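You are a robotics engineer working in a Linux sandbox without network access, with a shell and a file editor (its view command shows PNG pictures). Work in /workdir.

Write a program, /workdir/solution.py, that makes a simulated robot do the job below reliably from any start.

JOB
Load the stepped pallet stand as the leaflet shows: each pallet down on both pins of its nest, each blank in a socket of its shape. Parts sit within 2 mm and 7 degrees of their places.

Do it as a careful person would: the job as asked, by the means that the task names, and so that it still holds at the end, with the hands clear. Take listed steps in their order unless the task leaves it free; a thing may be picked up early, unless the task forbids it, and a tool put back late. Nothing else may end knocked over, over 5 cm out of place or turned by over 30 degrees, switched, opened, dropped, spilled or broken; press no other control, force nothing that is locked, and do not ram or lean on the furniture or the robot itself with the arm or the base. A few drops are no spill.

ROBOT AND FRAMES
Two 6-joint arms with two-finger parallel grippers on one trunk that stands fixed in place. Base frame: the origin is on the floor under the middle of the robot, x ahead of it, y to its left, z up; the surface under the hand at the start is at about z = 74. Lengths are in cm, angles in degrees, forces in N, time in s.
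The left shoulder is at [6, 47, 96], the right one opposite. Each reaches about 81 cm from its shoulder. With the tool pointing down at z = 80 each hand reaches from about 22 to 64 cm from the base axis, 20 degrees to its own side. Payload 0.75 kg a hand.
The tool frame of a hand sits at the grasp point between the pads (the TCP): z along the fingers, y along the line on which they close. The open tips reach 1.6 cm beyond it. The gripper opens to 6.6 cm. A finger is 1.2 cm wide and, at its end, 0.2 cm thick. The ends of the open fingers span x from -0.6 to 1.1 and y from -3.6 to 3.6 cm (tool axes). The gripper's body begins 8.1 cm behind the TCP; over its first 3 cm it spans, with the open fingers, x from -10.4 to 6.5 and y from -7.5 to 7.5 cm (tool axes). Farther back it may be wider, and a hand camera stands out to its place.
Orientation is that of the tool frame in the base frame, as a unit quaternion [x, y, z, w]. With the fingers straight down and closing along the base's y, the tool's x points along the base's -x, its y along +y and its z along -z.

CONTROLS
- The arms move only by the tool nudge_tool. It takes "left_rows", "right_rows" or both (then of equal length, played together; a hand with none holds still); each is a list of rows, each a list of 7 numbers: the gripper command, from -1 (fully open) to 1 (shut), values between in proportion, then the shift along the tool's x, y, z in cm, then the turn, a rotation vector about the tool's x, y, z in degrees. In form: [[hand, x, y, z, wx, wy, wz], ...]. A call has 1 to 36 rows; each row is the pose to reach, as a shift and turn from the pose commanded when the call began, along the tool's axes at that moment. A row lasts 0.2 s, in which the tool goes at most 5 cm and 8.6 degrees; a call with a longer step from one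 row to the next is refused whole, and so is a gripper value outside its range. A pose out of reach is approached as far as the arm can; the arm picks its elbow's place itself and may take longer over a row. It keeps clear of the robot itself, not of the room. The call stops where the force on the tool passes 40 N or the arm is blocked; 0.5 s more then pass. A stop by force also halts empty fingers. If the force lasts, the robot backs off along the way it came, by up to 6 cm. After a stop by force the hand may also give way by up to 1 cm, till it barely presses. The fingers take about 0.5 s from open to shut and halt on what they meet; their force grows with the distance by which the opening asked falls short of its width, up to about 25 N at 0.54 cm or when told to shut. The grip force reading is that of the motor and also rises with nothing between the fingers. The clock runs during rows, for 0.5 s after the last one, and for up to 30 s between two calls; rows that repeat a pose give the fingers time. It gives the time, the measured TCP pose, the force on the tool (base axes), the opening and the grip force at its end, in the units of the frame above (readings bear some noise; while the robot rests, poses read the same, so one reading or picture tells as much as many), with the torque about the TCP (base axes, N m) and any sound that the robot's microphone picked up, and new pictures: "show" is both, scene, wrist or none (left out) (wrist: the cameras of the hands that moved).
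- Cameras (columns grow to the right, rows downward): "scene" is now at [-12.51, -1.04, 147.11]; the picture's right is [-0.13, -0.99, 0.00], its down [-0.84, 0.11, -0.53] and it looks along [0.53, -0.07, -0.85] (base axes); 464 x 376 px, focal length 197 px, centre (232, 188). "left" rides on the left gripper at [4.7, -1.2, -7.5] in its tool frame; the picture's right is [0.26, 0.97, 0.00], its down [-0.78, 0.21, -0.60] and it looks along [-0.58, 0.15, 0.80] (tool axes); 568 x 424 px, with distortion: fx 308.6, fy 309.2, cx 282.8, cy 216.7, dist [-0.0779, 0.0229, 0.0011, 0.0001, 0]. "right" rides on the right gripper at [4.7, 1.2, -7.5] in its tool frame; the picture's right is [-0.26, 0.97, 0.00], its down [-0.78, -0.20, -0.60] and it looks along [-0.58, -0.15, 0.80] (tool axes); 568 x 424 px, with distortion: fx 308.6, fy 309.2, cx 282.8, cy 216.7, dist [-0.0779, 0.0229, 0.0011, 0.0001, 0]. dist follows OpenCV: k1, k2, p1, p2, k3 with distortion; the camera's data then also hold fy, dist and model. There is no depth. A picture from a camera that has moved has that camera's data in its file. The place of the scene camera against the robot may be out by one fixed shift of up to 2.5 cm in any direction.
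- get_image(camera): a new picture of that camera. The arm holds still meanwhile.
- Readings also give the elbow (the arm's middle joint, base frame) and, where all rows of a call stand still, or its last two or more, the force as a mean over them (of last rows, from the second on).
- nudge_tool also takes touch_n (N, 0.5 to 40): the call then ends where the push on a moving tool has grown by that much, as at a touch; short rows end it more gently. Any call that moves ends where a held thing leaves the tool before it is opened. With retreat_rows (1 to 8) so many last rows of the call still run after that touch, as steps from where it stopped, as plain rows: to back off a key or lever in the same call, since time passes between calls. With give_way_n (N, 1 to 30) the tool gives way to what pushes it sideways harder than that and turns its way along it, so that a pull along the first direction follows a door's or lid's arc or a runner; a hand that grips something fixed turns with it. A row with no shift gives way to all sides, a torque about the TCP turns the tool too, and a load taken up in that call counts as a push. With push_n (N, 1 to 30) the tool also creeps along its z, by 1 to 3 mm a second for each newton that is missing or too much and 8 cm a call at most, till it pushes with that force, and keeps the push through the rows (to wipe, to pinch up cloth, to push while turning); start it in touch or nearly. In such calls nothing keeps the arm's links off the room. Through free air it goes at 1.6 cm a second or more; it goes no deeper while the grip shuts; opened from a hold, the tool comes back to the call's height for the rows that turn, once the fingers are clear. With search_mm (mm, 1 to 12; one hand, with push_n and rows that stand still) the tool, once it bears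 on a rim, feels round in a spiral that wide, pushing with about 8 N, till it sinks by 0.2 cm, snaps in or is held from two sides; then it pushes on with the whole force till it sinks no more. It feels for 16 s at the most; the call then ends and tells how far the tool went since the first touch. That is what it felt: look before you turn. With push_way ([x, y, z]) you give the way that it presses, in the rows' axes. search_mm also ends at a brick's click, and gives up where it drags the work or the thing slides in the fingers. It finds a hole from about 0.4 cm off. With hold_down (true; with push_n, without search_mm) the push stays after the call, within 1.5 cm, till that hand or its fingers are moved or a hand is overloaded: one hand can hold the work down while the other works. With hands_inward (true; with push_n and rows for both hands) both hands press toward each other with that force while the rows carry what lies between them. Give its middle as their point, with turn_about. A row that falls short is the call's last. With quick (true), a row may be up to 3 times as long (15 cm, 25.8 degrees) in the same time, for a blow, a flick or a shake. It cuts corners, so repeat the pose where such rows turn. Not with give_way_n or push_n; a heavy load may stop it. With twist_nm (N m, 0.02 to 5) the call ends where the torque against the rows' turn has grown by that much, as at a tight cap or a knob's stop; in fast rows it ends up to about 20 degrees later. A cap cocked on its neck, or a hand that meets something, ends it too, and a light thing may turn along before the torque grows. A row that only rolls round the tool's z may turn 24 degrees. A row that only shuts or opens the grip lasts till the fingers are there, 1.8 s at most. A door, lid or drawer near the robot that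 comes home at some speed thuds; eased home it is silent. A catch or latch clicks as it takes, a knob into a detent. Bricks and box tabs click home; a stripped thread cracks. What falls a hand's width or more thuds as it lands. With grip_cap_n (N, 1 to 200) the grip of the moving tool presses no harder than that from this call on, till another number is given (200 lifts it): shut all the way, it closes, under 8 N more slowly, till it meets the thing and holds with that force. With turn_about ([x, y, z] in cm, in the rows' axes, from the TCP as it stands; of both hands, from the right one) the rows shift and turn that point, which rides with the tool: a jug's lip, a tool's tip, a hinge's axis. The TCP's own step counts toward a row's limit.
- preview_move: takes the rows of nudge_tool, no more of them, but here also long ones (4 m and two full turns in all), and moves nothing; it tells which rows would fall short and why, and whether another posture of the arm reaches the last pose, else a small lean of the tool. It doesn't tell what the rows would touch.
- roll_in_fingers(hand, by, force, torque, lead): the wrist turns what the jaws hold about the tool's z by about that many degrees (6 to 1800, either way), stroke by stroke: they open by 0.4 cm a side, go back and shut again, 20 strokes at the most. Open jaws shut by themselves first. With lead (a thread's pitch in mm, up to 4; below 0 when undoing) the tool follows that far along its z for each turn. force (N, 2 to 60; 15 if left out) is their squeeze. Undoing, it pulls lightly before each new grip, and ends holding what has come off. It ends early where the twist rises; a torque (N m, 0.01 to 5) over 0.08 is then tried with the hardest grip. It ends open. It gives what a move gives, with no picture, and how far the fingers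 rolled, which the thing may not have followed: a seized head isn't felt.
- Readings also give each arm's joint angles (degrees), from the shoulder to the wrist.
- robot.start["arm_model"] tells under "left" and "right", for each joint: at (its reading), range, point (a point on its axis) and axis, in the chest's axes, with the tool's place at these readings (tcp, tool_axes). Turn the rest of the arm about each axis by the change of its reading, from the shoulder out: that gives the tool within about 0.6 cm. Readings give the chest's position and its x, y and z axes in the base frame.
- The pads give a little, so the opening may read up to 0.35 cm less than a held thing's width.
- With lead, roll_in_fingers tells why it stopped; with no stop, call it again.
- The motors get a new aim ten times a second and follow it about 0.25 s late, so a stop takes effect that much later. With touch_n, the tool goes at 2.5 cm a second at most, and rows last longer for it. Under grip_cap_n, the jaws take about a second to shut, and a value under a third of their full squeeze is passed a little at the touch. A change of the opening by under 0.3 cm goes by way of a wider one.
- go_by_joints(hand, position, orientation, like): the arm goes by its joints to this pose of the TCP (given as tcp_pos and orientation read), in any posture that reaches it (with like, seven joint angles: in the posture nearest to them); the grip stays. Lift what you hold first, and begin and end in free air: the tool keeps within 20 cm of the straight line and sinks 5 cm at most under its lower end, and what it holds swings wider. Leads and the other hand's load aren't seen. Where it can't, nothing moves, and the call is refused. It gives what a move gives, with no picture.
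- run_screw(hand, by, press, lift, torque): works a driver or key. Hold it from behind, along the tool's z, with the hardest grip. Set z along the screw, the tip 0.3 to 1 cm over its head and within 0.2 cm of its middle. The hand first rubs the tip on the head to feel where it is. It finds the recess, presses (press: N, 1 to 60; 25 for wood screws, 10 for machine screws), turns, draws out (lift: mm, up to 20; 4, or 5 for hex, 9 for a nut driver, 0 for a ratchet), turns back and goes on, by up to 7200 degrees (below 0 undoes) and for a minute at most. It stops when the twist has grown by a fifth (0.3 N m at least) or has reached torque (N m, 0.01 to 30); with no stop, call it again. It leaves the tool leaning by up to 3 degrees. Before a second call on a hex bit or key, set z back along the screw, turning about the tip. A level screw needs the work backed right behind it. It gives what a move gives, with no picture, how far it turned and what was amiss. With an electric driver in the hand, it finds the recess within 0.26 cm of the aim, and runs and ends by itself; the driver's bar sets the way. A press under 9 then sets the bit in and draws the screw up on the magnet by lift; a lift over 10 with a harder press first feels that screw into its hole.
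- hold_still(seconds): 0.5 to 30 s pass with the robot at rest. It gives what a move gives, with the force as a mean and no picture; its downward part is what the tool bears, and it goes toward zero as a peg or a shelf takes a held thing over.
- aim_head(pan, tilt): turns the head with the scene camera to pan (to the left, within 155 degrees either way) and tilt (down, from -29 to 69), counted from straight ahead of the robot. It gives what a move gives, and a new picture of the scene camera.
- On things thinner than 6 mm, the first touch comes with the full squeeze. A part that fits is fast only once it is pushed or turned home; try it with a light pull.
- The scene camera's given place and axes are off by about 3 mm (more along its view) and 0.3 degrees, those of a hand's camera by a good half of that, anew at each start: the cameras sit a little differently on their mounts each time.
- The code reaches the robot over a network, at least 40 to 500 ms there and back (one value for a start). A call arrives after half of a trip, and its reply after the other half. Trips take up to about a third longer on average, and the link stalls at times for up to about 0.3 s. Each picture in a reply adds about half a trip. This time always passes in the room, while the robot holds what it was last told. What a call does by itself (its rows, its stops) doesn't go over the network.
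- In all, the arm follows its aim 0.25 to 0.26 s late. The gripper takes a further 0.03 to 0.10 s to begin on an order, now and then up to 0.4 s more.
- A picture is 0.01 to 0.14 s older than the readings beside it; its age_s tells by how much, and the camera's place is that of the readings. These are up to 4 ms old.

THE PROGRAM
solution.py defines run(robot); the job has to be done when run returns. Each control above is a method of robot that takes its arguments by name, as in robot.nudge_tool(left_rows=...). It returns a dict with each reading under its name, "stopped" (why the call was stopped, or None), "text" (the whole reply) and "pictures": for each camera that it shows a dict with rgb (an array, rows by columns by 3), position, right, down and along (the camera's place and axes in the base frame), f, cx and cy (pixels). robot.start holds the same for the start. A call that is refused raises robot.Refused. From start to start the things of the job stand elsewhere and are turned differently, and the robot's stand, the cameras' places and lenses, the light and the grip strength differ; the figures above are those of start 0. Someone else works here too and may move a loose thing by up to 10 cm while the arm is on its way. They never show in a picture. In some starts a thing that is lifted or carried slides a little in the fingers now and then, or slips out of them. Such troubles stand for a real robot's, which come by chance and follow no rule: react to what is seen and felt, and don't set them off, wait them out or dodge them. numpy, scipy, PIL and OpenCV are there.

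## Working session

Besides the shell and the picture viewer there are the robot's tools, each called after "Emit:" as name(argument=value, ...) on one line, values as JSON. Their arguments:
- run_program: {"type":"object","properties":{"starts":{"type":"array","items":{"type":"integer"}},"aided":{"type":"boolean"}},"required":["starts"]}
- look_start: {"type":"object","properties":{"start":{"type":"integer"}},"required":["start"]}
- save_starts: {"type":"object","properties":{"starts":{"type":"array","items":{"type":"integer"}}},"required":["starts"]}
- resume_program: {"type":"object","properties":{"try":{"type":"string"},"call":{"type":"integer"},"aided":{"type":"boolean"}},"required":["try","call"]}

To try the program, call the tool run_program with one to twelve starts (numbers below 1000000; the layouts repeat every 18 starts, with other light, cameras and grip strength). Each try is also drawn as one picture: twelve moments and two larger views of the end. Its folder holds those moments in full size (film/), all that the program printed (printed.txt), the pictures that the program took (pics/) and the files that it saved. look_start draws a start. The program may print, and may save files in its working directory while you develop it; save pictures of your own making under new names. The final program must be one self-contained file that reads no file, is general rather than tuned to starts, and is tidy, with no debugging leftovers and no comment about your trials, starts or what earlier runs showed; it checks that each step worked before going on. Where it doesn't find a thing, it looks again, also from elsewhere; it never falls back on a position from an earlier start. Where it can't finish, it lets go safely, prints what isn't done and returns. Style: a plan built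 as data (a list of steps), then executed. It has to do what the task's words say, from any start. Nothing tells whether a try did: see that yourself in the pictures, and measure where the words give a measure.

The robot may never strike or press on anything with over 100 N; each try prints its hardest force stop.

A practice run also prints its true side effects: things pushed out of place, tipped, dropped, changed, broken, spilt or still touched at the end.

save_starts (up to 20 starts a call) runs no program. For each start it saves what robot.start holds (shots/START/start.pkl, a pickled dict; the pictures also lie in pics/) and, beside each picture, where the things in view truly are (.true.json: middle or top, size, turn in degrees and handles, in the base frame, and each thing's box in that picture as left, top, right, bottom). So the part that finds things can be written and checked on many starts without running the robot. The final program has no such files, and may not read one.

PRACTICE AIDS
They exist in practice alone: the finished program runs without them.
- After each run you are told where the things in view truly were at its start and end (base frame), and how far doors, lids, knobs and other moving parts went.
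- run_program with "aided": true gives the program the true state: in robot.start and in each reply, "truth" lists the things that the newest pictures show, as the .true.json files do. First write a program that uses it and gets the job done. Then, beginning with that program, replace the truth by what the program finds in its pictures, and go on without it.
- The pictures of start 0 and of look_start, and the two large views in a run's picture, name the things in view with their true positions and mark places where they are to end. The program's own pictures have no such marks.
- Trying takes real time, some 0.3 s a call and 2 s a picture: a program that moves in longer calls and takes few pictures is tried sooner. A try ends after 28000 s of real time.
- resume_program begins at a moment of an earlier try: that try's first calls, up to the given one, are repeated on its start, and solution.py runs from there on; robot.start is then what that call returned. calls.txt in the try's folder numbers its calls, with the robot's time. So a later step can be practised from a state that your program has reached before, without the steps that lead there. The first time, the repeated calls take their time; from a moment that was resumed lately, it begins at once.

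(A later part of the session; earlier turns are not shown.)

```bash
cd /workdir; wc -l src/*.py; cat build.sh; cat src/00_head.py src/10_geometry.py src/20_models.py
```

```text
    15 src/00_head.py
   189 src/10_geometry.py
   196 src/20_models.py
   183 src/30_vision.py
    97 src/35_find.py
   297 src/40_arm.py
   138 src/45_room.py
   222 src/50_parts.py
   219 src/55_world.py
   141 src/60_grasp.py
   192 src/70_scout.py
   277 src/80_loader.py
    42 src/90_run.py
  2208 total
#!/bin/sh
# usage: build.sh [extra files]  -> development build
cd /workdir; (cat src/00_head.py dev/tracer.py; for f in src/[1-9]*.py "$@"; do echo; echo; cat $f; done) > solution.py; python3 dev/lint.py solution.py
"""Loads the stepped pallet stand as its leaflet shows.

Lengths are in cm; a pose is a 4 x 4 matrix.  The arms' readings only bring a
hand near its work.  The last millimetres are steered by fitting models of the
held part and of its seat to one and the same picture of the hand's camera.
"""
import contextlib
import itertools
from collections import namedtuple

import cv2
import numpy as np
from scipy.optimize import least_squares
from scipy.spatial import ConvexHull, KDTree
from scipy.spatial.transform import Rotation
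# ------------------------------------------------------------------ geometry

X, Y, Z = np.eye(3)


def norm(v):
    return np.sqrt(np.sum(np.square(v), axis=-1))


def unit(v):
    return v / np.maximum(norm(v), 1e-9)[..., None]


def wrap(angle, period=360.0):
    return (angle + period / 2) % period - period / 2


def pose(at=(0, 0, 0), turn=(0, 0, 0)):
    """A pose from a place and a rotation vector in degrees."""
    frame = np.eye(4)
    frame[:3, :3] = cv2.Rodrigues(np.radians(np.asarray(turn, float)))[0]
    frame[:3, 3] = at
    return frame


def turn_of(frame):
    return Rotation.from_matrix(frame[:3, :3]).as_rotvec(degrees=True)


def inverse(frame):
    back = np.eye(4)
    back[:3, :3] = frame[:3, :3].T
    back[:3, 3] = -frame[:3, 3] @ frame[:3, :3]
    return back


def carry(frame, points):
    return np.asarray(points) @ frame[:3, :3].T + frame[:3, 3]


def moved(frame, shift=(0, 0, 0), turn=(0, 0, 0)):
    """The frame shifted, and turned about its own origin, in the outer axes."""
    out = pose(turn=turn) @ frame
    out[:3, 3] = frame[:3, 3] + shift
    return out


def gap(start, end):
    """The shift and the turn with which moved() takes start to end."""
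    return end[:3, 3] - start[:3, 3], turn_of(end[:3, :3] @ start[:3, :3].T)


def yaw_of(frame):
    return np.degrees(np.arctan2(frame[1, 0], frame[0, 0]))


def tilt_of(frame):
    return np.degrees(np.arccos(np.clip(frame[2, 2], -1, 1)))


def rectangle(x0, x1, y0, y1):
    return np.array([[x0, y0], [x1, y0], [x1, y1], [x0, y1]], float)


def oblong(half_x, half_y):
    return rectangle(-half_x, half_x, -half_y, half_y)


def polygon(radius, corners, first=0.0):
    angles = np.radians(first + np.arange(corners) * 360 / corners)
    return radius * np.c_[np.cos(angles), np.sin(angles)]


def at_height(outline, z):
    return np.c_[outline, np.full(len(outline), float(z))]


class Shape:
    """A rigid thing: convex solids, and points along the edges that a camera sees, to within bevel."""

    def __init__(self, spacing=0.2, bevel=0.0):
        self.spacing, self.bevel = spacing, bevel
        self.points, self.ways = np.zeros((0, 3)), np.zeros((0, 3))
        self.planes, self.firsts, self.corners = np.zeros((0, 4)), [], []
        self.barrels = []

    def solid(self, corners):
        faces = np.unique(ConvexHull(corners).equations.round(6), axis=0)
        self.firsts.append(len(self.planes))
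        self.planes = np.vstack([self.planes, faces])
        self.corners.append(np.asarray(corners, float))
        return self

    def slab(self, outline, low, high):
        return self.solid(np.vstack([at_height(outline, low), at_height(outline, high)]))

    def _edge(self, points, ways):
        self.points = np.vstack([self.points, points])
        self.ways = np.vstack([self.ways, np.broadcast_to(ways, points.shape)])

    def line(self, a, b):
        count = max(1, int(norm(b - a) / self.spacing + 0.3137))
        self._edge(a + np.outer((np.arange(count) + 0.5) / count, b - a), unit(b - a))

    def loop(self, outline, z):
        ring = at_height(outline, z)
        for a, b in zip(ring, np.roll(ring, 1, axis=0)):
            self.line(a, b)

    def uprights(self, outline, low, high):
        for a, b in zip(at_height(outline, low), at_height(outline, high)):
            self.line(a, b)

    def wall(self, outline, low, high):
        self.loop(outline, low)
        self.loop(outline, high)
        self.uprights(outline, low, high)

    def circle(self, centre, radius, count):
        spokes = at_height(polygon(1, count), 0)
        self._edge(np.asarray(centre) + radius * spokes, np.cross(Z, spokes))

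    def barrel(self, centre, radius, low, high):
        """An upright cylinder, whose two outline edges depend on the viewpoint."""
        self.barrels.append((np.asarray(centre, float), radius, low, high))

    def join(self, other, at):
        """Takes in another shape, shifted but not turned."""
        self._edge(other.points + at, other.ways)
        self.firsts += [first + len(self.planes) for first in other.firsts]
        self.planes = np.vstack([self.planes, other.planes @ pose(-at)])
        self.corners += [corners + at for corners in other.corners]
        for centre, radius, low, high in other.barrels:
            self.barrel(centre + at[:2], radius, low + at[2], high + at[2])
        return self

    def edges(self, eye):
        points, ways = [self.points], [self.ways]
        for centre, radius, low, high in self.barrels:
            to_eye = eye[:2] - centre
            if norm(to_eye) < 1.5 * radius:
                continue
            count = max(3, int((high - low) / self.spacing + 0.3137))
            heights = low + (np.arange(count) + 0.5) / count * (high - low)
            for side in (-1, 1):
                angle = np.arctan2(to_eye[1], to_eye[0]) + side * np.arccos(radius / norm(to_eye))
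                foot = np.r_[centre + radius * np.array([np.cos(angle), np.sin(angle)]), 0]
                points.append(foot + np.outer(heights, Z))
                ways.append(np.tile(Z, (count, 1)))
        return np.vstack(points), np.vstack(ways)

    def hides(self, points, eye, grown=-0.02):
        """Which of the points have one of the solids between them and the eye."""
        if not len(points):
            return np.zeros(0, bool)
        planes = self.planes.astype(np.float32)
        here = planes[:, :3] @ points.T.astype(np.float32) + planes[:, 3:] - np.float32(grown)
        there = (planes[:, :3] @ eye + planes[:, 3] - grown).astype(np.float32)[:, None]
        closing = here - there
        crossing = here / np.where(np.abs(closing) < 1e-6, np.float32(1e-6), closing)
        enter = np.maximum.reduceat(np.where(closing > -1e-6, crossing, 0), self.firsts)
        leave = np.minimum.reduceat(np.where(closing > -1e-6, 1, crossing), self.firsts)
        return (np.maximum(enter, 0) < np.minimum(leave, 1)).any(axis=0)

    def distance(self, points):
        """About how far each point lies outside the solids; below zero inside."""
        heights = self.planes[:, :3] @ points.T + self.planes[:, 3:]
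        return np.maximum.reduceat(heights, self.firsts).min(axis=0)


class Contour(Shape):
    """A prism with rounded edges, of which only the outline against the room is used."""

    def __init__(self, core, half_height, rounding):
        super().__init__(0.1)
        ball = np.vstack([at_height(polygon(np.cos(angle), 24), np.sin(angle)) for angle in np.linspace(0, np.pi / 2, 6)])
        upper = (at_height(core, half_height - rounding)[:, None] + rounding * ball).reshape(-1, 3)
        points = np.vstack([upper, -upper])
        self.hull = points[ConvexHull(points).vertices]
        self.slab(core, rounding - half_height, half_height - rounding)

    def edges(self, eye):
        links = self.hull - eye
        ring = self.hull[ConvexHull(links @ np.linalg.svd([eye])[2][1:].T / (links @ eye)[:, None]).vertices]
        ways = ring - np.roll(ring, 1, axis=0)
        ends = np.cumsum(norm(ways))
        marks = np.arange(0, ends[-1], self.spacing)
        side = np.searchsorted(ends, marks)
        return ring[side] - unit(ways[side]) * (ends[side] - marks)[:, None], unit(ways[side])
# ------------------------------------------------------------------ the things of the job

ROW_PITCH, ROW_RISE, COLUMN_PITCH, LOWEST_STEP = 8.2, 3.0, 10.0, 1.8
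NEST_HEIGHT, PIN_OFFSET, PIN_HEIGHT = 1.8, 2.7, 1.4
PLATE, PALLET_HEIGHT, BLANK_HEIGHT = 1.2, 2.4, 3.4
NESTS = [(row, column) for row in range(3) for column in range(3)]


def nest_pose(row, column):
    """The top of a nest in the stand's frame: x up the steps, z up from the bench."""
    return pose(((row - 1) * ROW_PITCH, (1 - column) * COLUMN_PITCH,
                 LOWEST_STEP + row * ROW_RISE + NEST_HEIGHT))


SCREWS = np.array([((row - 1) * ROW_PITCH, y, LOWEST_STEP + row * ROW_RISE + 0.03)
                   for row in range(3) for y in (14.1, 5, -5, -14.1)])


def stand_shape():
    shape = Shape(0.3)
    for screw in SCREWS:
        shape.circle(screw, 0.43, 20)
    for row in range(3):
        x, z = (row - 1) * ROW_PITCH, LOWEST_STEP + row * ROW_RISE
        tread = rectangle(x - 4.28, x + (3.78 if row == 2 else 4.4), -15.19, 15.19)
        shape.slab(tread, 0, z).loop(tread, z)
    for x, y in itertools.product((-9.5, 9.5), (-15.8, 15.8)):
        lug = oblong(1.4, 1.4) + (x, y)
        shape.slab(lug, 0, 0.6).loop(lug, 0.6)
    for nest in NESTS:
        *middle, top = nest_pose(*nest)[:3, 3]
        foot, floor = top - NEST_HEIGHT, top - 1.22
        block, groove = oblong(3.48, 2.09) + middle, oblong(0.81, 2.09) + middle
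        shape.slab(block, foot, floor).loop(block, foot)
        shape.uprights(block, foot, top)
        shape.loop(groove, floor)
        shape.uprights(groove, floor, top)
        for end in (-1, 1):
            pad = rectangle(end * 0.81, end * 3.48, -2.09, 2.09) + middle
            pin = np.add(middle, (end * PIN_OFFSET, 0))
            shape.slab(pad, foot, top - 0.02).loop(pad, top - 0.02)
            shape.slab(polygon(0.39, 6) + pin, top, top + 1.1).barrel(pin, 0.39, top, top + 0.9)
            shape.circle((*pin, top), 0.39, 12)
            shape.circle((*pin, top + PIN_HEIGHT), 0.23, 8)
    return shape


def pallet_shape(outer, inner):
    """A plate with two holes and a socket; x runs through the holes."""
    shape = Shape(0.15)
    plate, top = PLATE - 0.04, PALLET_HEIGHT - 0.05
    shape.slab(oblong(3.59, 2.29), 0.02, plate).wall(oblong(3.59, 2.29), 0.02, plate)
    for end, z in itertools.product((-1, 1), (0.02, plate)):
        shape.circle((end * PIN_OFFSET, 0, z), 0.425, 24)
    for k in range(len(outer)):
        shape.slab(np.array([outer[k - 1], outer[k], inner[k], inner[k - 1]]), plate - 0.1, top)
    if len(outer) > 6:
        for radius, z in itertools.product((norm(outer[0]), norm(inner[0] + inner[1]) / 2), (plate, top)):
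            shape.circle((0, 0, z), radius, 60)
        shape.barrel((0, 0), norm(outer[0]), plate, top)
    else:
        shape.wall(outer, plate, top)
        shape.wall(inner, plate, top)
    return shape


def blank_shape(outline):
    """A prism with bevelled ends; its origin is its middle."""
    shape, end = Shape(0.12, 0.07), BLANK_HEIGHT / 2 - 0.05
    rim = outline * (1 - 0.04 / norm(outline))[:, None]
    shape.slab(rim, -end, end)
    if len(outline) > 6:
        for z in (-end, end):
            shape.circle((0, 0, z), norm(rim[0]), 60)
        shape.barrel((0, 0), norm(outline[0]), 0.05 - end, end - 0.05)
    else:
        for z in (-end, end):
            shape.loop(rim, z)
        shape.uprights(outline, 0.05 - end, end - 0.05)
    return shape


class Kind:
    """One sort of part.

    holds are the ways to pinch its sides: the bearing of the closing line, the width, the lowest and
    highest level that the fingertips may use, and a cost.  rests are the tilts at which it stays put.
    """

    def __init__(self, name, shape, turns, holds, rests, contour=None):
        self.name, self.shape, self.contour, self.holds = name, shape, contour or shape, holds
        corners = np.vstack(shape.corners)
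        self.corners = corners[ConvexHull(corners).vertices]
        self.middle = (corners.min(axis=0) + corners.max(axis=0)) / 2
        self.radius = norm(corners - self.middle).max()
        self.is_blank = norm(self.middle) < 0.1
        self.twins = np.array([pose(turn=360 / turns * k * Z) @ pose(turn=180 * flip * X)
                               for flip in range(1 + self.is_blank) for k in range(turns)])
        self.rests = [pose(turn=tilt) for tilt in ((0, 0, 0), *rests)]
        self.is_round = turns > 6

    def depth(self, frame):
        """How far its lowest point lies under its origin."""
        return -(self.corners @ frame[2, :3]).min() + (0.05 if self.is_blank else 0.02) * abs(frame[2, 2])

    def nearest_twin(self, frame, like):
        """Of the poses that look the same as frame, the one that is turned most like another."""
        twins = frame @ self.twins
        twin = twins[np.einsum("nij,ij->n", twins[:, :3, :3], like[:3, :3]).argmax()]
        return twin @ pose(turn=turn_of(inverse(twin) @ like) * Z) if self.is_round else twin


STAND = stand_shape()
TOPPLED = ((90, 0, 0), (0, 90, 0), (180, 0, 0))
BY_PLATE = (90, 4.6, 0, PLATE, 0)
ON_BOSS, OVER_SOCKET = (PLATE, PALLET_HEIGHT, 3), (-0.2, BLANK_HEIGHT / 2)
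KINDS = {
    "red": Kind("red pallet", pallet_shape(polygon(1.83, 16), polygon(1.3, 16)), 2,
                [BY_PLATE] + [(bearing, 3.66, *ON_BOSS) for bearing in range(0, 180, 30)], TOPPLED),
    "green": Kind("green pallet", pallet_shape(polygon(1.94, 6), polygon(1.32, 6)), 2,
                  [BY_PLATE] + [(bearing, 3.36, *ON_BOSS) for bearing in (30, 90, 150)], TOPPLED),
    "blue": Kind("blue pallet", pallet_shape(oblong(1.79, 2.07), oblong(1.16, 1.55)), 2,
                 [BY_PLATE, (0, 3.58, *ON_BOSS), (90, 4.14, *ON_BOSS)], TOPPLED),
    "brass": Kind("round blank", blank_shape(polygon(1.25, 24)), 24, [(90, 2.5, *OVER_SOCKET, 0)], TOPPLED[:1],
                  Contour(polygon(1.1, 48), BLANK_HEIGHT / 2, 0.15)),
    "steel": Kind("hexagon blank", blank_shape(polygon(1.27, 6)), 6,
                  [(90, 2.2, *OVER_SOCKET, 0), (0, 2.54, *OVER_SOCKET, 6)], TOPPLED[:1],
                  Contour(polygon(1.145, 6), BLANK_HEIGHT / 2, 0.1)),
    "aluminium": Kind("aluminium block", blank_shape(oblong(1.1, 1.5)), 2,
                      [(0, 2.2, *OVER_SOCKET, 0), (90, 3.0, *OVER_SOCKET, 0)], TOPPLED[:2],
                      Contour(oblong(0.95, 1.35), BLANK_HEIGHT / 2, 0.15))}
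BLANK_FOR = {"red": "brass", "green": "steel", "blue": "aluminium"}

# The leaflet's board stands on the bench with x to its right; on its face, y runs upward.
BOARD_WIDTH, BOARD_HEIGHT = 42.5, 30.2
BOARD_FACE = pose((-BOARD_WIDTH / 2, 0, -0.4), 61 * X)
PLAN_MIDDLE, PLAN_PITCH = np.array([34.8, 4.7]), np.array([2.95, 2.42])


def plan_spot(row, column):
    """Where on the face the leaflet's view from above draws a nest."""
    return np.r_[PLAN_MIDDLE + PLAN_PITCH * (column - 1, row - 1), 0]


def board_shape():
    shape, face = Shape(0.5), rectangle(0, BOARD_WIDTH, 0, BOARD_HEIGHT)
    shape.solid(carry(BOARD_FACE, np.vstack([at_height(face, -0.4), at_height(face, 0)])))
    for outline in [face] + [oblong(0.66, 1.05) + plan_spot(*nest)[:2] for nest in NESTS]:
        ring = carry(BOARD_FACE, at_height(outline, 0))
        for a, b in zip(ring, np.roll(ring, 1, axis=0)):
            shape.line(a, b)
    return shape


BOARD = board_shape()

TRAY_HALF, TRAY_RIM, TRAY_FLOOR = np.array([12.5, 11.5]), 1.6, 0.4


def tray_shape():
    shape, outer, inner = Shape(0.5), oblong(*TRAY_HALF), oblong(*TRAY_HALF - 0.5)
    for k in range(4):
        shape.slab(np.array([outer[k - 1], outer[k], inner[k], inner[k - 1]]), 0, TRAY_RIM)
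    shape.loop(oblong(*TRAY_HALF - 0.2), TRAY_RIM)
    return shape


TRAY = tray_shape()

# A finger's corners: along the tool's x, outward from its gripping face, along the tool's z.
TIP = np.array([0.35, 0, 1.58])
BLADE = np.array([[0.86, 0, 1.6], [-0.12, 0, 1.6], [0.82, 0.25, 1.6], [-0.12, 0.25, 1.6],
                  [-2.94, 0.77, -6], [-2.94, 3.7, -6], [2.1, 3.25, -5], [2.1, 0.66, -4.4]])
KNUCKLE = np.array([(x, y, z) for y in (0.66, 3.9) for x, z in (
    (-2.94, -6), (-2.94, -8.1), (1.5, -8.1), (2.55, -5.6), (2.76, -5.0), (2.65, -4.6), (1.9, -4.0))])


def on_finger(points, side, opening):
    return (np.asarray(points) + opening / 2 * Y) * (1, side, 1)


def fingers_shape(opening):
    shape = Shape(0.1)
    for side in (-1, 1):
        shape.solid(on_finger(BLADE, side, opening)).solid(on_finger(KNUCKLE, side, opening))
    return shape


def finger_outlines(opening):
    """Only the fingers' edges that stand out against the room."""
    shape = Shape(0.1).slab(oblong(1, 1), -21, -20)
    for side in (-1, 1):
        for ends in (((0.7, 0, 1.58), (0.04, 0, 1.58)), ((-0.228, 0.014, 1.3), (-2.194, 0.565, -4)),
                     ((0.87, 0.372, 1.3), (1.515, 1.866, -2))):
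            shape.line(*on_finger(ends, side, opening))
    return shape
```

```bash
cd /workdir; cat src/80_loader.py src/90_run.py
```

```text
# ------------------------------------------------------------------ handling the parts

Aim = namedtuple("Aim", "foot shift turn")  # the middle of a held part's underside, and its way to its seat


class Impasse(Trouble):
    """No way to go on has been found, even after a search."""


def descent(shift):
    """Rows that make the sideways part of a shift at once, and go down slowly."""
    count = 3 + int(abs(shift[2]) / 0.25)
    return np.linspace(shift * (1, 1, 1 / count), shift, count)


class Loader:
    """Picks the parts up and seats them."""

    def __init__(self, scout):
        self.scout, self.world = scout, scout.world
        self.faults = (Trouble, scout.robot.Refused, ValueError, RuntimeError, cv2.error)
        self.begun = None  # the part in work and the move that takes it

    def wanted(self, nest, is_blank):
        colour = self.scout.colours[nest]
        return BLANK_FOR[colour] if is_blank else colour

    def persist(self, stage):
        """Repeats a stage, and makes good what goes wrong in it, until it tells that all is done."""
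        trouble, patience = Trouble("the work makes no headway"), 18
        while patience > 0:
            patience -= 1
            try:
                self.recover()
                if stage():
                    return
            except self.faults as fault:
                trouble, patience = fault, patience - 4 * isinstance(fault, Impasse)
                log("TROUBLE", fault, "" if isinstance(fault, Trouble) else __import__("traceback").format_exc())  # DEV
        raise trouble

    def make_room(self):
        """Fetches out the parts that could not be reached past the loaded stand."""
        self.persist(lambda: not self.transfer([part for part in self.world.sure() if self.hemmed_in(part)]))

    def hemmed_in(self, part):
        relief = self.world.relief(self.world.loose(), 1 + part.kind.is_blank)
        return Planner(self.world, self.scout.arms, part, relief).table(part.pose[None]).min() == np.inf

    def load(self, nest, is_blank):
        name = self.wanted(nest, is_blank)
        self.persist(lambda: self.world.seated(name, nest) or self.advance(name, nest))

    def advance(self, name, nest):
        """Takes a part of some kind one stage toward a nest, or else takes away what hinders that."""
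        if not self.world.sure(name):
            self.scout.search([name])
        parts = self.world.sure(name) or sorted(self.world.loose(name), key=lambda part: part.proof)[-1:]
        urgent = [part for part in parts if self.world.on_stand(part) or self.hemmed_in(part)]
        neighbours = [other for other in self.world.sure()
                      if other.name != name and any(norm(other.middle - part.middle) < 10 for part in parts)]
        if not (self.transfer(urgent, nest) or self.transfer(parts, nest) or self.transfer(neighbours)):
            for part in parts:
                self.lose(part)
            raise Impasse(f"no {KINDS[name].name} can be taken")

    def choose(self, parts, nest):
        """The first move for the one of some parts that is best taken, and its planner."""
        planners = [Planner(self.world, self.scout.arms, part, self.world.relief([part])) for part in parts]
        for planner in planners if nest else ():
            planner.aim_at(nest)
        if all(planner.first_move().cost > 17 for planner in planners):
            for planner in planners:
                planner.allow_stops()
        for slop in (0, 8, 16, 24) if planners else ():
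            move, planner = min(((planner.first_move(slop), planner) for planner in planners), key=lambda pair: pair[0].cost)
            if move.cost < np.inf:
                log("PICK", planner.part.name, nest, move.arm.side, planner.part.middle, "cost", move.cost, "slop", slop, "width", move.grasp.width, "opening", move.opening, "lean", 180 - tilt_of(move.goal @ move.grasp.tool))  # DEV
                return move, planner
        return None, None

    def transfer(self, parts, nest=None):
        """Takes one of some parts toward a nest, or to a free place; tells whether it saw a way to."""
        move, planner = self.choose(parts, nest)
        if move:
            self.begun = planner.part, move
            if self.pick(planner.part, move):
                self.put(planner, move, nest)
            self.begun = None
        return bool(move)

    def recover(self):
        """After a trouble, gets the working hand clear and empty, and looks for the part anew."""
        if not self.begun:
            return
        part, move = self.begun
        arm = move.arm
        if arm.load:
            arm.jaws(0)
        elif arm.opening > 0.3:
            arm.jaws(max(arm.opening + 0.5 * (arm.grip > 0.9), move.opening))
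        arm.slide(raised(arm, arm.tool, 4), 0.25)
        if arm.load:
            self.put(Planner(self.world, self.scout.arms, part, self.world.relief()), move, None)
        else:
            self.lose(part)
        self.begun = None

    def lose(self, part):
        log("LOST", part.name, part.middle)  # DEV
        if part in self.world.parts:
            self.world.parts.remove(part)
        self.world.strayed.add(part.name)
        self.scout.search([part.name], part.middle)

    def mishap(self, move, what):
        self.world.mishaps.append(move.goal @ move.grasp.tool)
        return Trouble(what)

    def pick(self, part, move):
        """Takes a part up, unless a closer look shows that the move has to be planned anew."""
        arm, grasp, planned = move.arm, move.grasp, part.pose
        askew = inverse(planned) @ move.goal
        self.scout.travel(arm, raised(arm, move.goal @ grasp.tool, 6))
        arm.jaws(max(arm.opening, move.opening))
        glance, part.clarity = self.scout.glance(arm), 0.0
        self.world.update(glance)
        shift, turn = gap(planned, part.pose)
        log("  hover", np.r_[shift, turn], part.clarity, glance.in_view(part.name, planned))  # DEV
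        if not part.clarity and glance.in_view(part.name, planned) > 0.6 and glance.pinpoint(part.name, planned).share < 0.6:
            raise self.mishap(move, "the part is not where it was")
        if norm(shift) > 1.2 or norm(turn) > 12:
            return False
        tool = part.pose @ askew @ grasp.tool
        arm.set_opening(move.opening)
        arm.slide(raised(arm, tool, carry(part.pose, part.kind.corners)[:, 2].max() - carry(tool, TIP)[2] + 0.7
                         + abs(tool[2, 1]) * move.opening / 2), 0.25)
        glance = self.scout.glance(arm)
        if any(self.sits(part, nest, glance) for nest in NESTS if self.wanted(nest, part.kind.is_blank) == part.name):
            return False
        fit = max((glance.pinpoint(part.name, place) for place in (part.pose, glance.follow(part.name, part.pose).pose)),
                  key=lambda fit: fit.share)
        log("  close", np.r_[gap(part.pose, fit.pose)], fit.share, fit.count)  # DEV
        if fit.share < 0.45:
            raise self.mishap(move, "the part is not under the hand")
        part.pose = levelled(part.kind, fit.pose) if is_flat(part.kind, fit.pose) else fit.pose
        if arm.lower(part.pose @ askew @ grasp.tool, 0.2) > 0.5:
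            raise self.mishap(move, "the fingers met something")
        arm.jaws(0)
        log("  shut", arm.opening, np.r_[gap(arm.tool, part.pose @ askew @ grasp.tool)])  # DEV
        if abs(arm.opening + 0.1 - grasp.width) > 0.3:
            raise self.mishap(move, "the fingers did not close on the part")
        self.world.parts = [other for other in self.world.parts if other is not part]
        shift, turn = gap(inverse(grasp.tool), inverse(arm.tool) @ part.pose @ askew)
        arm.load, arm.hold = part, moved(inverse(grasp.tool), shift * (1, 0, 1), turn * Y)
        arm.holds = [arm.hold]
        arm.slide(raised(arm, arm.tool, 2.5), 0.3)
        return True

    def put(self, planner, taking, nest):
        """Seats the held part or sets it down; where it was, if there is no better place."""
        self.scout.look(taking.arm)
        move, is_seat = planner.next_move(taking.arm, taking.grasp)
        move = move or taking
        log("PUT", is_seat, move.goal[:3, 3], "cost", move.cost, "opening", move.opening, "lean", 180 - tilt_of(move.goal @ move.grasp.tool))  # DEV
        if is_seat:
            self.insert(move, nest)
        else:
            self.set_down(move)

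    def sight(self, arm, nest):
        """Looks at the held part and at its seat."""
        _, camera = self.scout.look(arm)
        if arm.hold_share < 0.42:
            raise Trouble("it is not clear how the part lies in the fingers")
        kind, place = arm.load.kind, camera @ inverse(arm.mount) @ arm.hold
        seat = kind.nearest_twin(self.world.stand @ self.world.seat(kind, nest), place)
        foot = -kind.depth(seat) * seat[2, :3]
        aim = Aim(carry(place, foot), carry(seat, foot) - carry(place, foot), gap(place, seat)[1])
        log("  sight", aim.shift, aim.turn, arm.reply[arm.side + "_wrist_force"])  # DEV
        return aim

    def line_up(self, arm, nest, depth):
        """Brings the held part to just over the mouth of its seat."""
        aim = self.sight(arm, nest)
        for clearance in (0.9, 0.5, 0.35, 0.28, 0.22, 0.2):
            shift = aim.shift + (depth + clearance) * Z
            if norm(aim.turn) > 2 or norm(shift[:2]) > 0.4:
                arm.slide(pose(aim.foot + shift, aim.turn) @ pose(-aim.foot) @ arm.tool, 0.2)
            else:
                arm.creep(aim.foot, descent(np.minimum(shift, (9, 9, 0))), aim.turn)
            aim = self.sight(arm, nest)
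            if norm(aim.shift[:2]) < 0.065 and norm(aim.turn) < 2 and clearance < 0.6:
                break
        return aim

    def insert(self, move, nest):
        arm, part = move.arm, move.arm.load
        depth = PALLET_HEIGHT - PLATE if part.kind.is_blank else PIN_HEIGHT
        self.scout.travel(arm, raised(arm, move.goal @ move.grasp.tool, depth + 2))
        for attempt in range(4):
            aim = self.line_up(arm, nest, depth)
            floor = arm.tool[2, 3] + aim.shift[2]
            arm.creep(aim.foot, descent(aim.shift + (depth - 0.7) * Z), aim.turn)
            log("  entered", depth - (arm.tool[2, 3] - floor))  # DEV
            for radius in (0.12, 0.22, 0.32)[:2 + attempt]:
                if arm.tool[2, 3] - floor > depth - 0.35:
                    arm.creep(aim.foot, np.vstack([at_height(polygon(radius, 12), -0.1), -0.1 * Z]))
                    log("  WIGGLED", depth - (arm.tool[2, 3] - floor))  # DEV
            if arm.tool[2, 3] - floor < depth - 0.25:
                arm.creep(aim.foot, descent((floor - arm.tool[2, 3] - 0.25) * Z))
                log("  down", arm.tool[2, 3] - floor)  # DEV
                if self.sight(arm, nest).shift[2] > -0.35:
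                    break
            arm.slide(moved(arm.tool, (floor + depth + 1.5 - arm.tool[2, 3]) * Z), 0.15)
        else:
            raise self.mishap(move, "the part does not go down into its seat")
        self.release(move)
        if not self.sits(part, nest, self.scout.glance(arm)):
            raise self.mishap(move, "the part does not sit right")

    def sits(self, part, nest, glance):
        """Whether a picture shows a part down in a nest; if so, it counts as seated there."""
        seat = self.world.stand @ self.world.seat(part.kind, nest)
        if norm(gap(seat, part.pose)[0]) > 2.5 or self.world.seated(part.name, nest) not in (None, part):
            return False
        others = [(self.world.loaded_stand(part), glance.back @ self.world.stand)]
        snug = glance.view.match(part.kind, glance.back @ seat, (0.03, 0.03, 0.01, 0.2, 0.2, 1.5), others)
        shift, turn = gap(seat, part.kind.nearest_twin(glance.pinpoint(part.name, seat, others).pose, seat))
        across = norm(np.cross(shift, unit(gap(glance.camera, seat)[0])))  # a picture tells little about distance
        painted = glance.painted[glance.patch(part.name, seat) & glance.view.free]
        enough = (0.66 if part.kind.is_blank else 0.54) - 0.02 * min(self.world.failures(seat[:3, 3]), 5)
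        log("  seated", part.name, nest, np.r_[shift, turn], across, snug.share, snug.count, painted.sum() / (len(painted) + 1))  # DEV
        if snug.count < 40 or snug.share < enough or (painted.mean() > 0.5) == part.kind.is_blank:
            return False
        if across > 0.15 or norm(shift) > 0.35 or norm(turn) > 6:
            return False
        part.pose, part.nest, part.proof = seat, nest, 1.0
        self.world.parts += [part] * (part not in self.world.parts)
        return True

    def release(self, move):
        arm, part = move.arm, move.arm.load
        part.pose, part.clarity, part.proof, arm.load = arm.tool @ arm.hold, 0.0, 1.0, None
        self.world.parts.append(part)
        arm.jaws(move.opening)
        clear = moved(arm.tool, 2.2 * Z)
        arm.follow(arm.linkage.angles(np.vstack([straight(arm.tool, clear), straight(clear, raised(arm, clear, 1.5))])), 0.25, 1)

    def set_down(self, move):
        arm, part = move.arm, move.arm.load
        self.scout.travel(arm, raised(arm, move.goal @ move.grasp.tool, 4))
        self.world.update(self.scout.glance(arm))
        if any(norm(other.middle - carry(move.goal, part.kind.middle)) < part.kind.radius + 1 for other in self.world.sure()):
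            raise Trouble("the place is not free any more")
        short = arm.lower(moved(move.goal @ inverse(arm.hold), -0.3 * Z), 0.15)
        log("  lowered", short)  # DEV
        if short > 2.5:
            raise self.mishap(move, "the part does not come down on the bench")
        self.release(move)
        self.world.update(self.scout.glance(arm))

    def inspect(self):
        """Looks the whole stand over, and loads anew what is not seen to sit right."""
        doubted = [part for part in self.world.parts if part.nest]

        def study(glance):
            doubted[:] = [part for part in doubted if not self.sits(part, part.nest, glance)]

        for detail, side in ((9, -X), (9, Y), (9, -Y), (14, Z)):
            if doubted:
                points = np.array([part.middle + 3.5 * Z for part in doubted])
                self.scout.scan(points, np.ones(len(points)), detail, 1, lambda: not doubted, study, unit(side + 0.2 * Z))
        log("DOUBTED", [(part.name, part.nest) for part in doubted])  # DEV
        for part in sorted(doubted, key=lambda part: part.kind.is_blank):
            nest, part.nest = part.nest, None
            self.load(nest, part.kind.is_blank)
# ------------------------------------------------------------------ the plan

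Step = namedtuple("Step", "what action arguments", defaults=[()])


def plan(scout, loader):
    """The steps of the job: all pallets, then all blanks, each from the top step down."""
    steps = [Step("find the stand", scout.find_stand),
             Step("calibrate the arms", scout.calibrate),
             Step("read the leaflet", scout.read_leaflet),
             Step("find the parts", scout.take_stock)]
    for sort in ("pallet", "blank"):
        steps.append(Step("fetch out hemmed-in parts", loader.make_room))
        steps += [Step(f"seat the {sort} of nest {'ABC'[row]}-{column + 1}", loader.load, ((row, column), sort == "blank"))
                  for row, column in NESTS[::-1]]
    steps.append(Step("inspect the stand", loader.inspect))
    return steps + [Step(f"withdraw the {arm.side} hand", scout.park, (arm,)) for arm in scout.arms]


def give_up(scout, loader):
    """Sets down what is held and takes the hands away, as far as that can be done."""
    for step in [Step("let go", loader.recover)] * 3 + [Step("withdraw", scout.park, (arm,)) for arm in scout.arms]:
        with contextlib.suppress(*loader.faults):
            step.action(*step.arguments)


def run(robot):
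    cv2.setNumThreads(1)
    robot = _Rec(robot)  # DEV
    scout = Scout(robot)
    loader = Loader(scout)
    steps = plan(scout, loader)
    for done, step in enumerate(steps):
        log("STEP", step.what)  # DEV
        try:
            step.action(*step.arguments)
        except loader.faults as fault:
            log("FAILED", __import__("traceback").format_exc())  # DEV
            give_up(scout, loader)
            print(f"Stopped: {fault}. Not done: " + "; ".join(left.what for left in steps[done:]))
            return
    print("The stand is loaded.")
```

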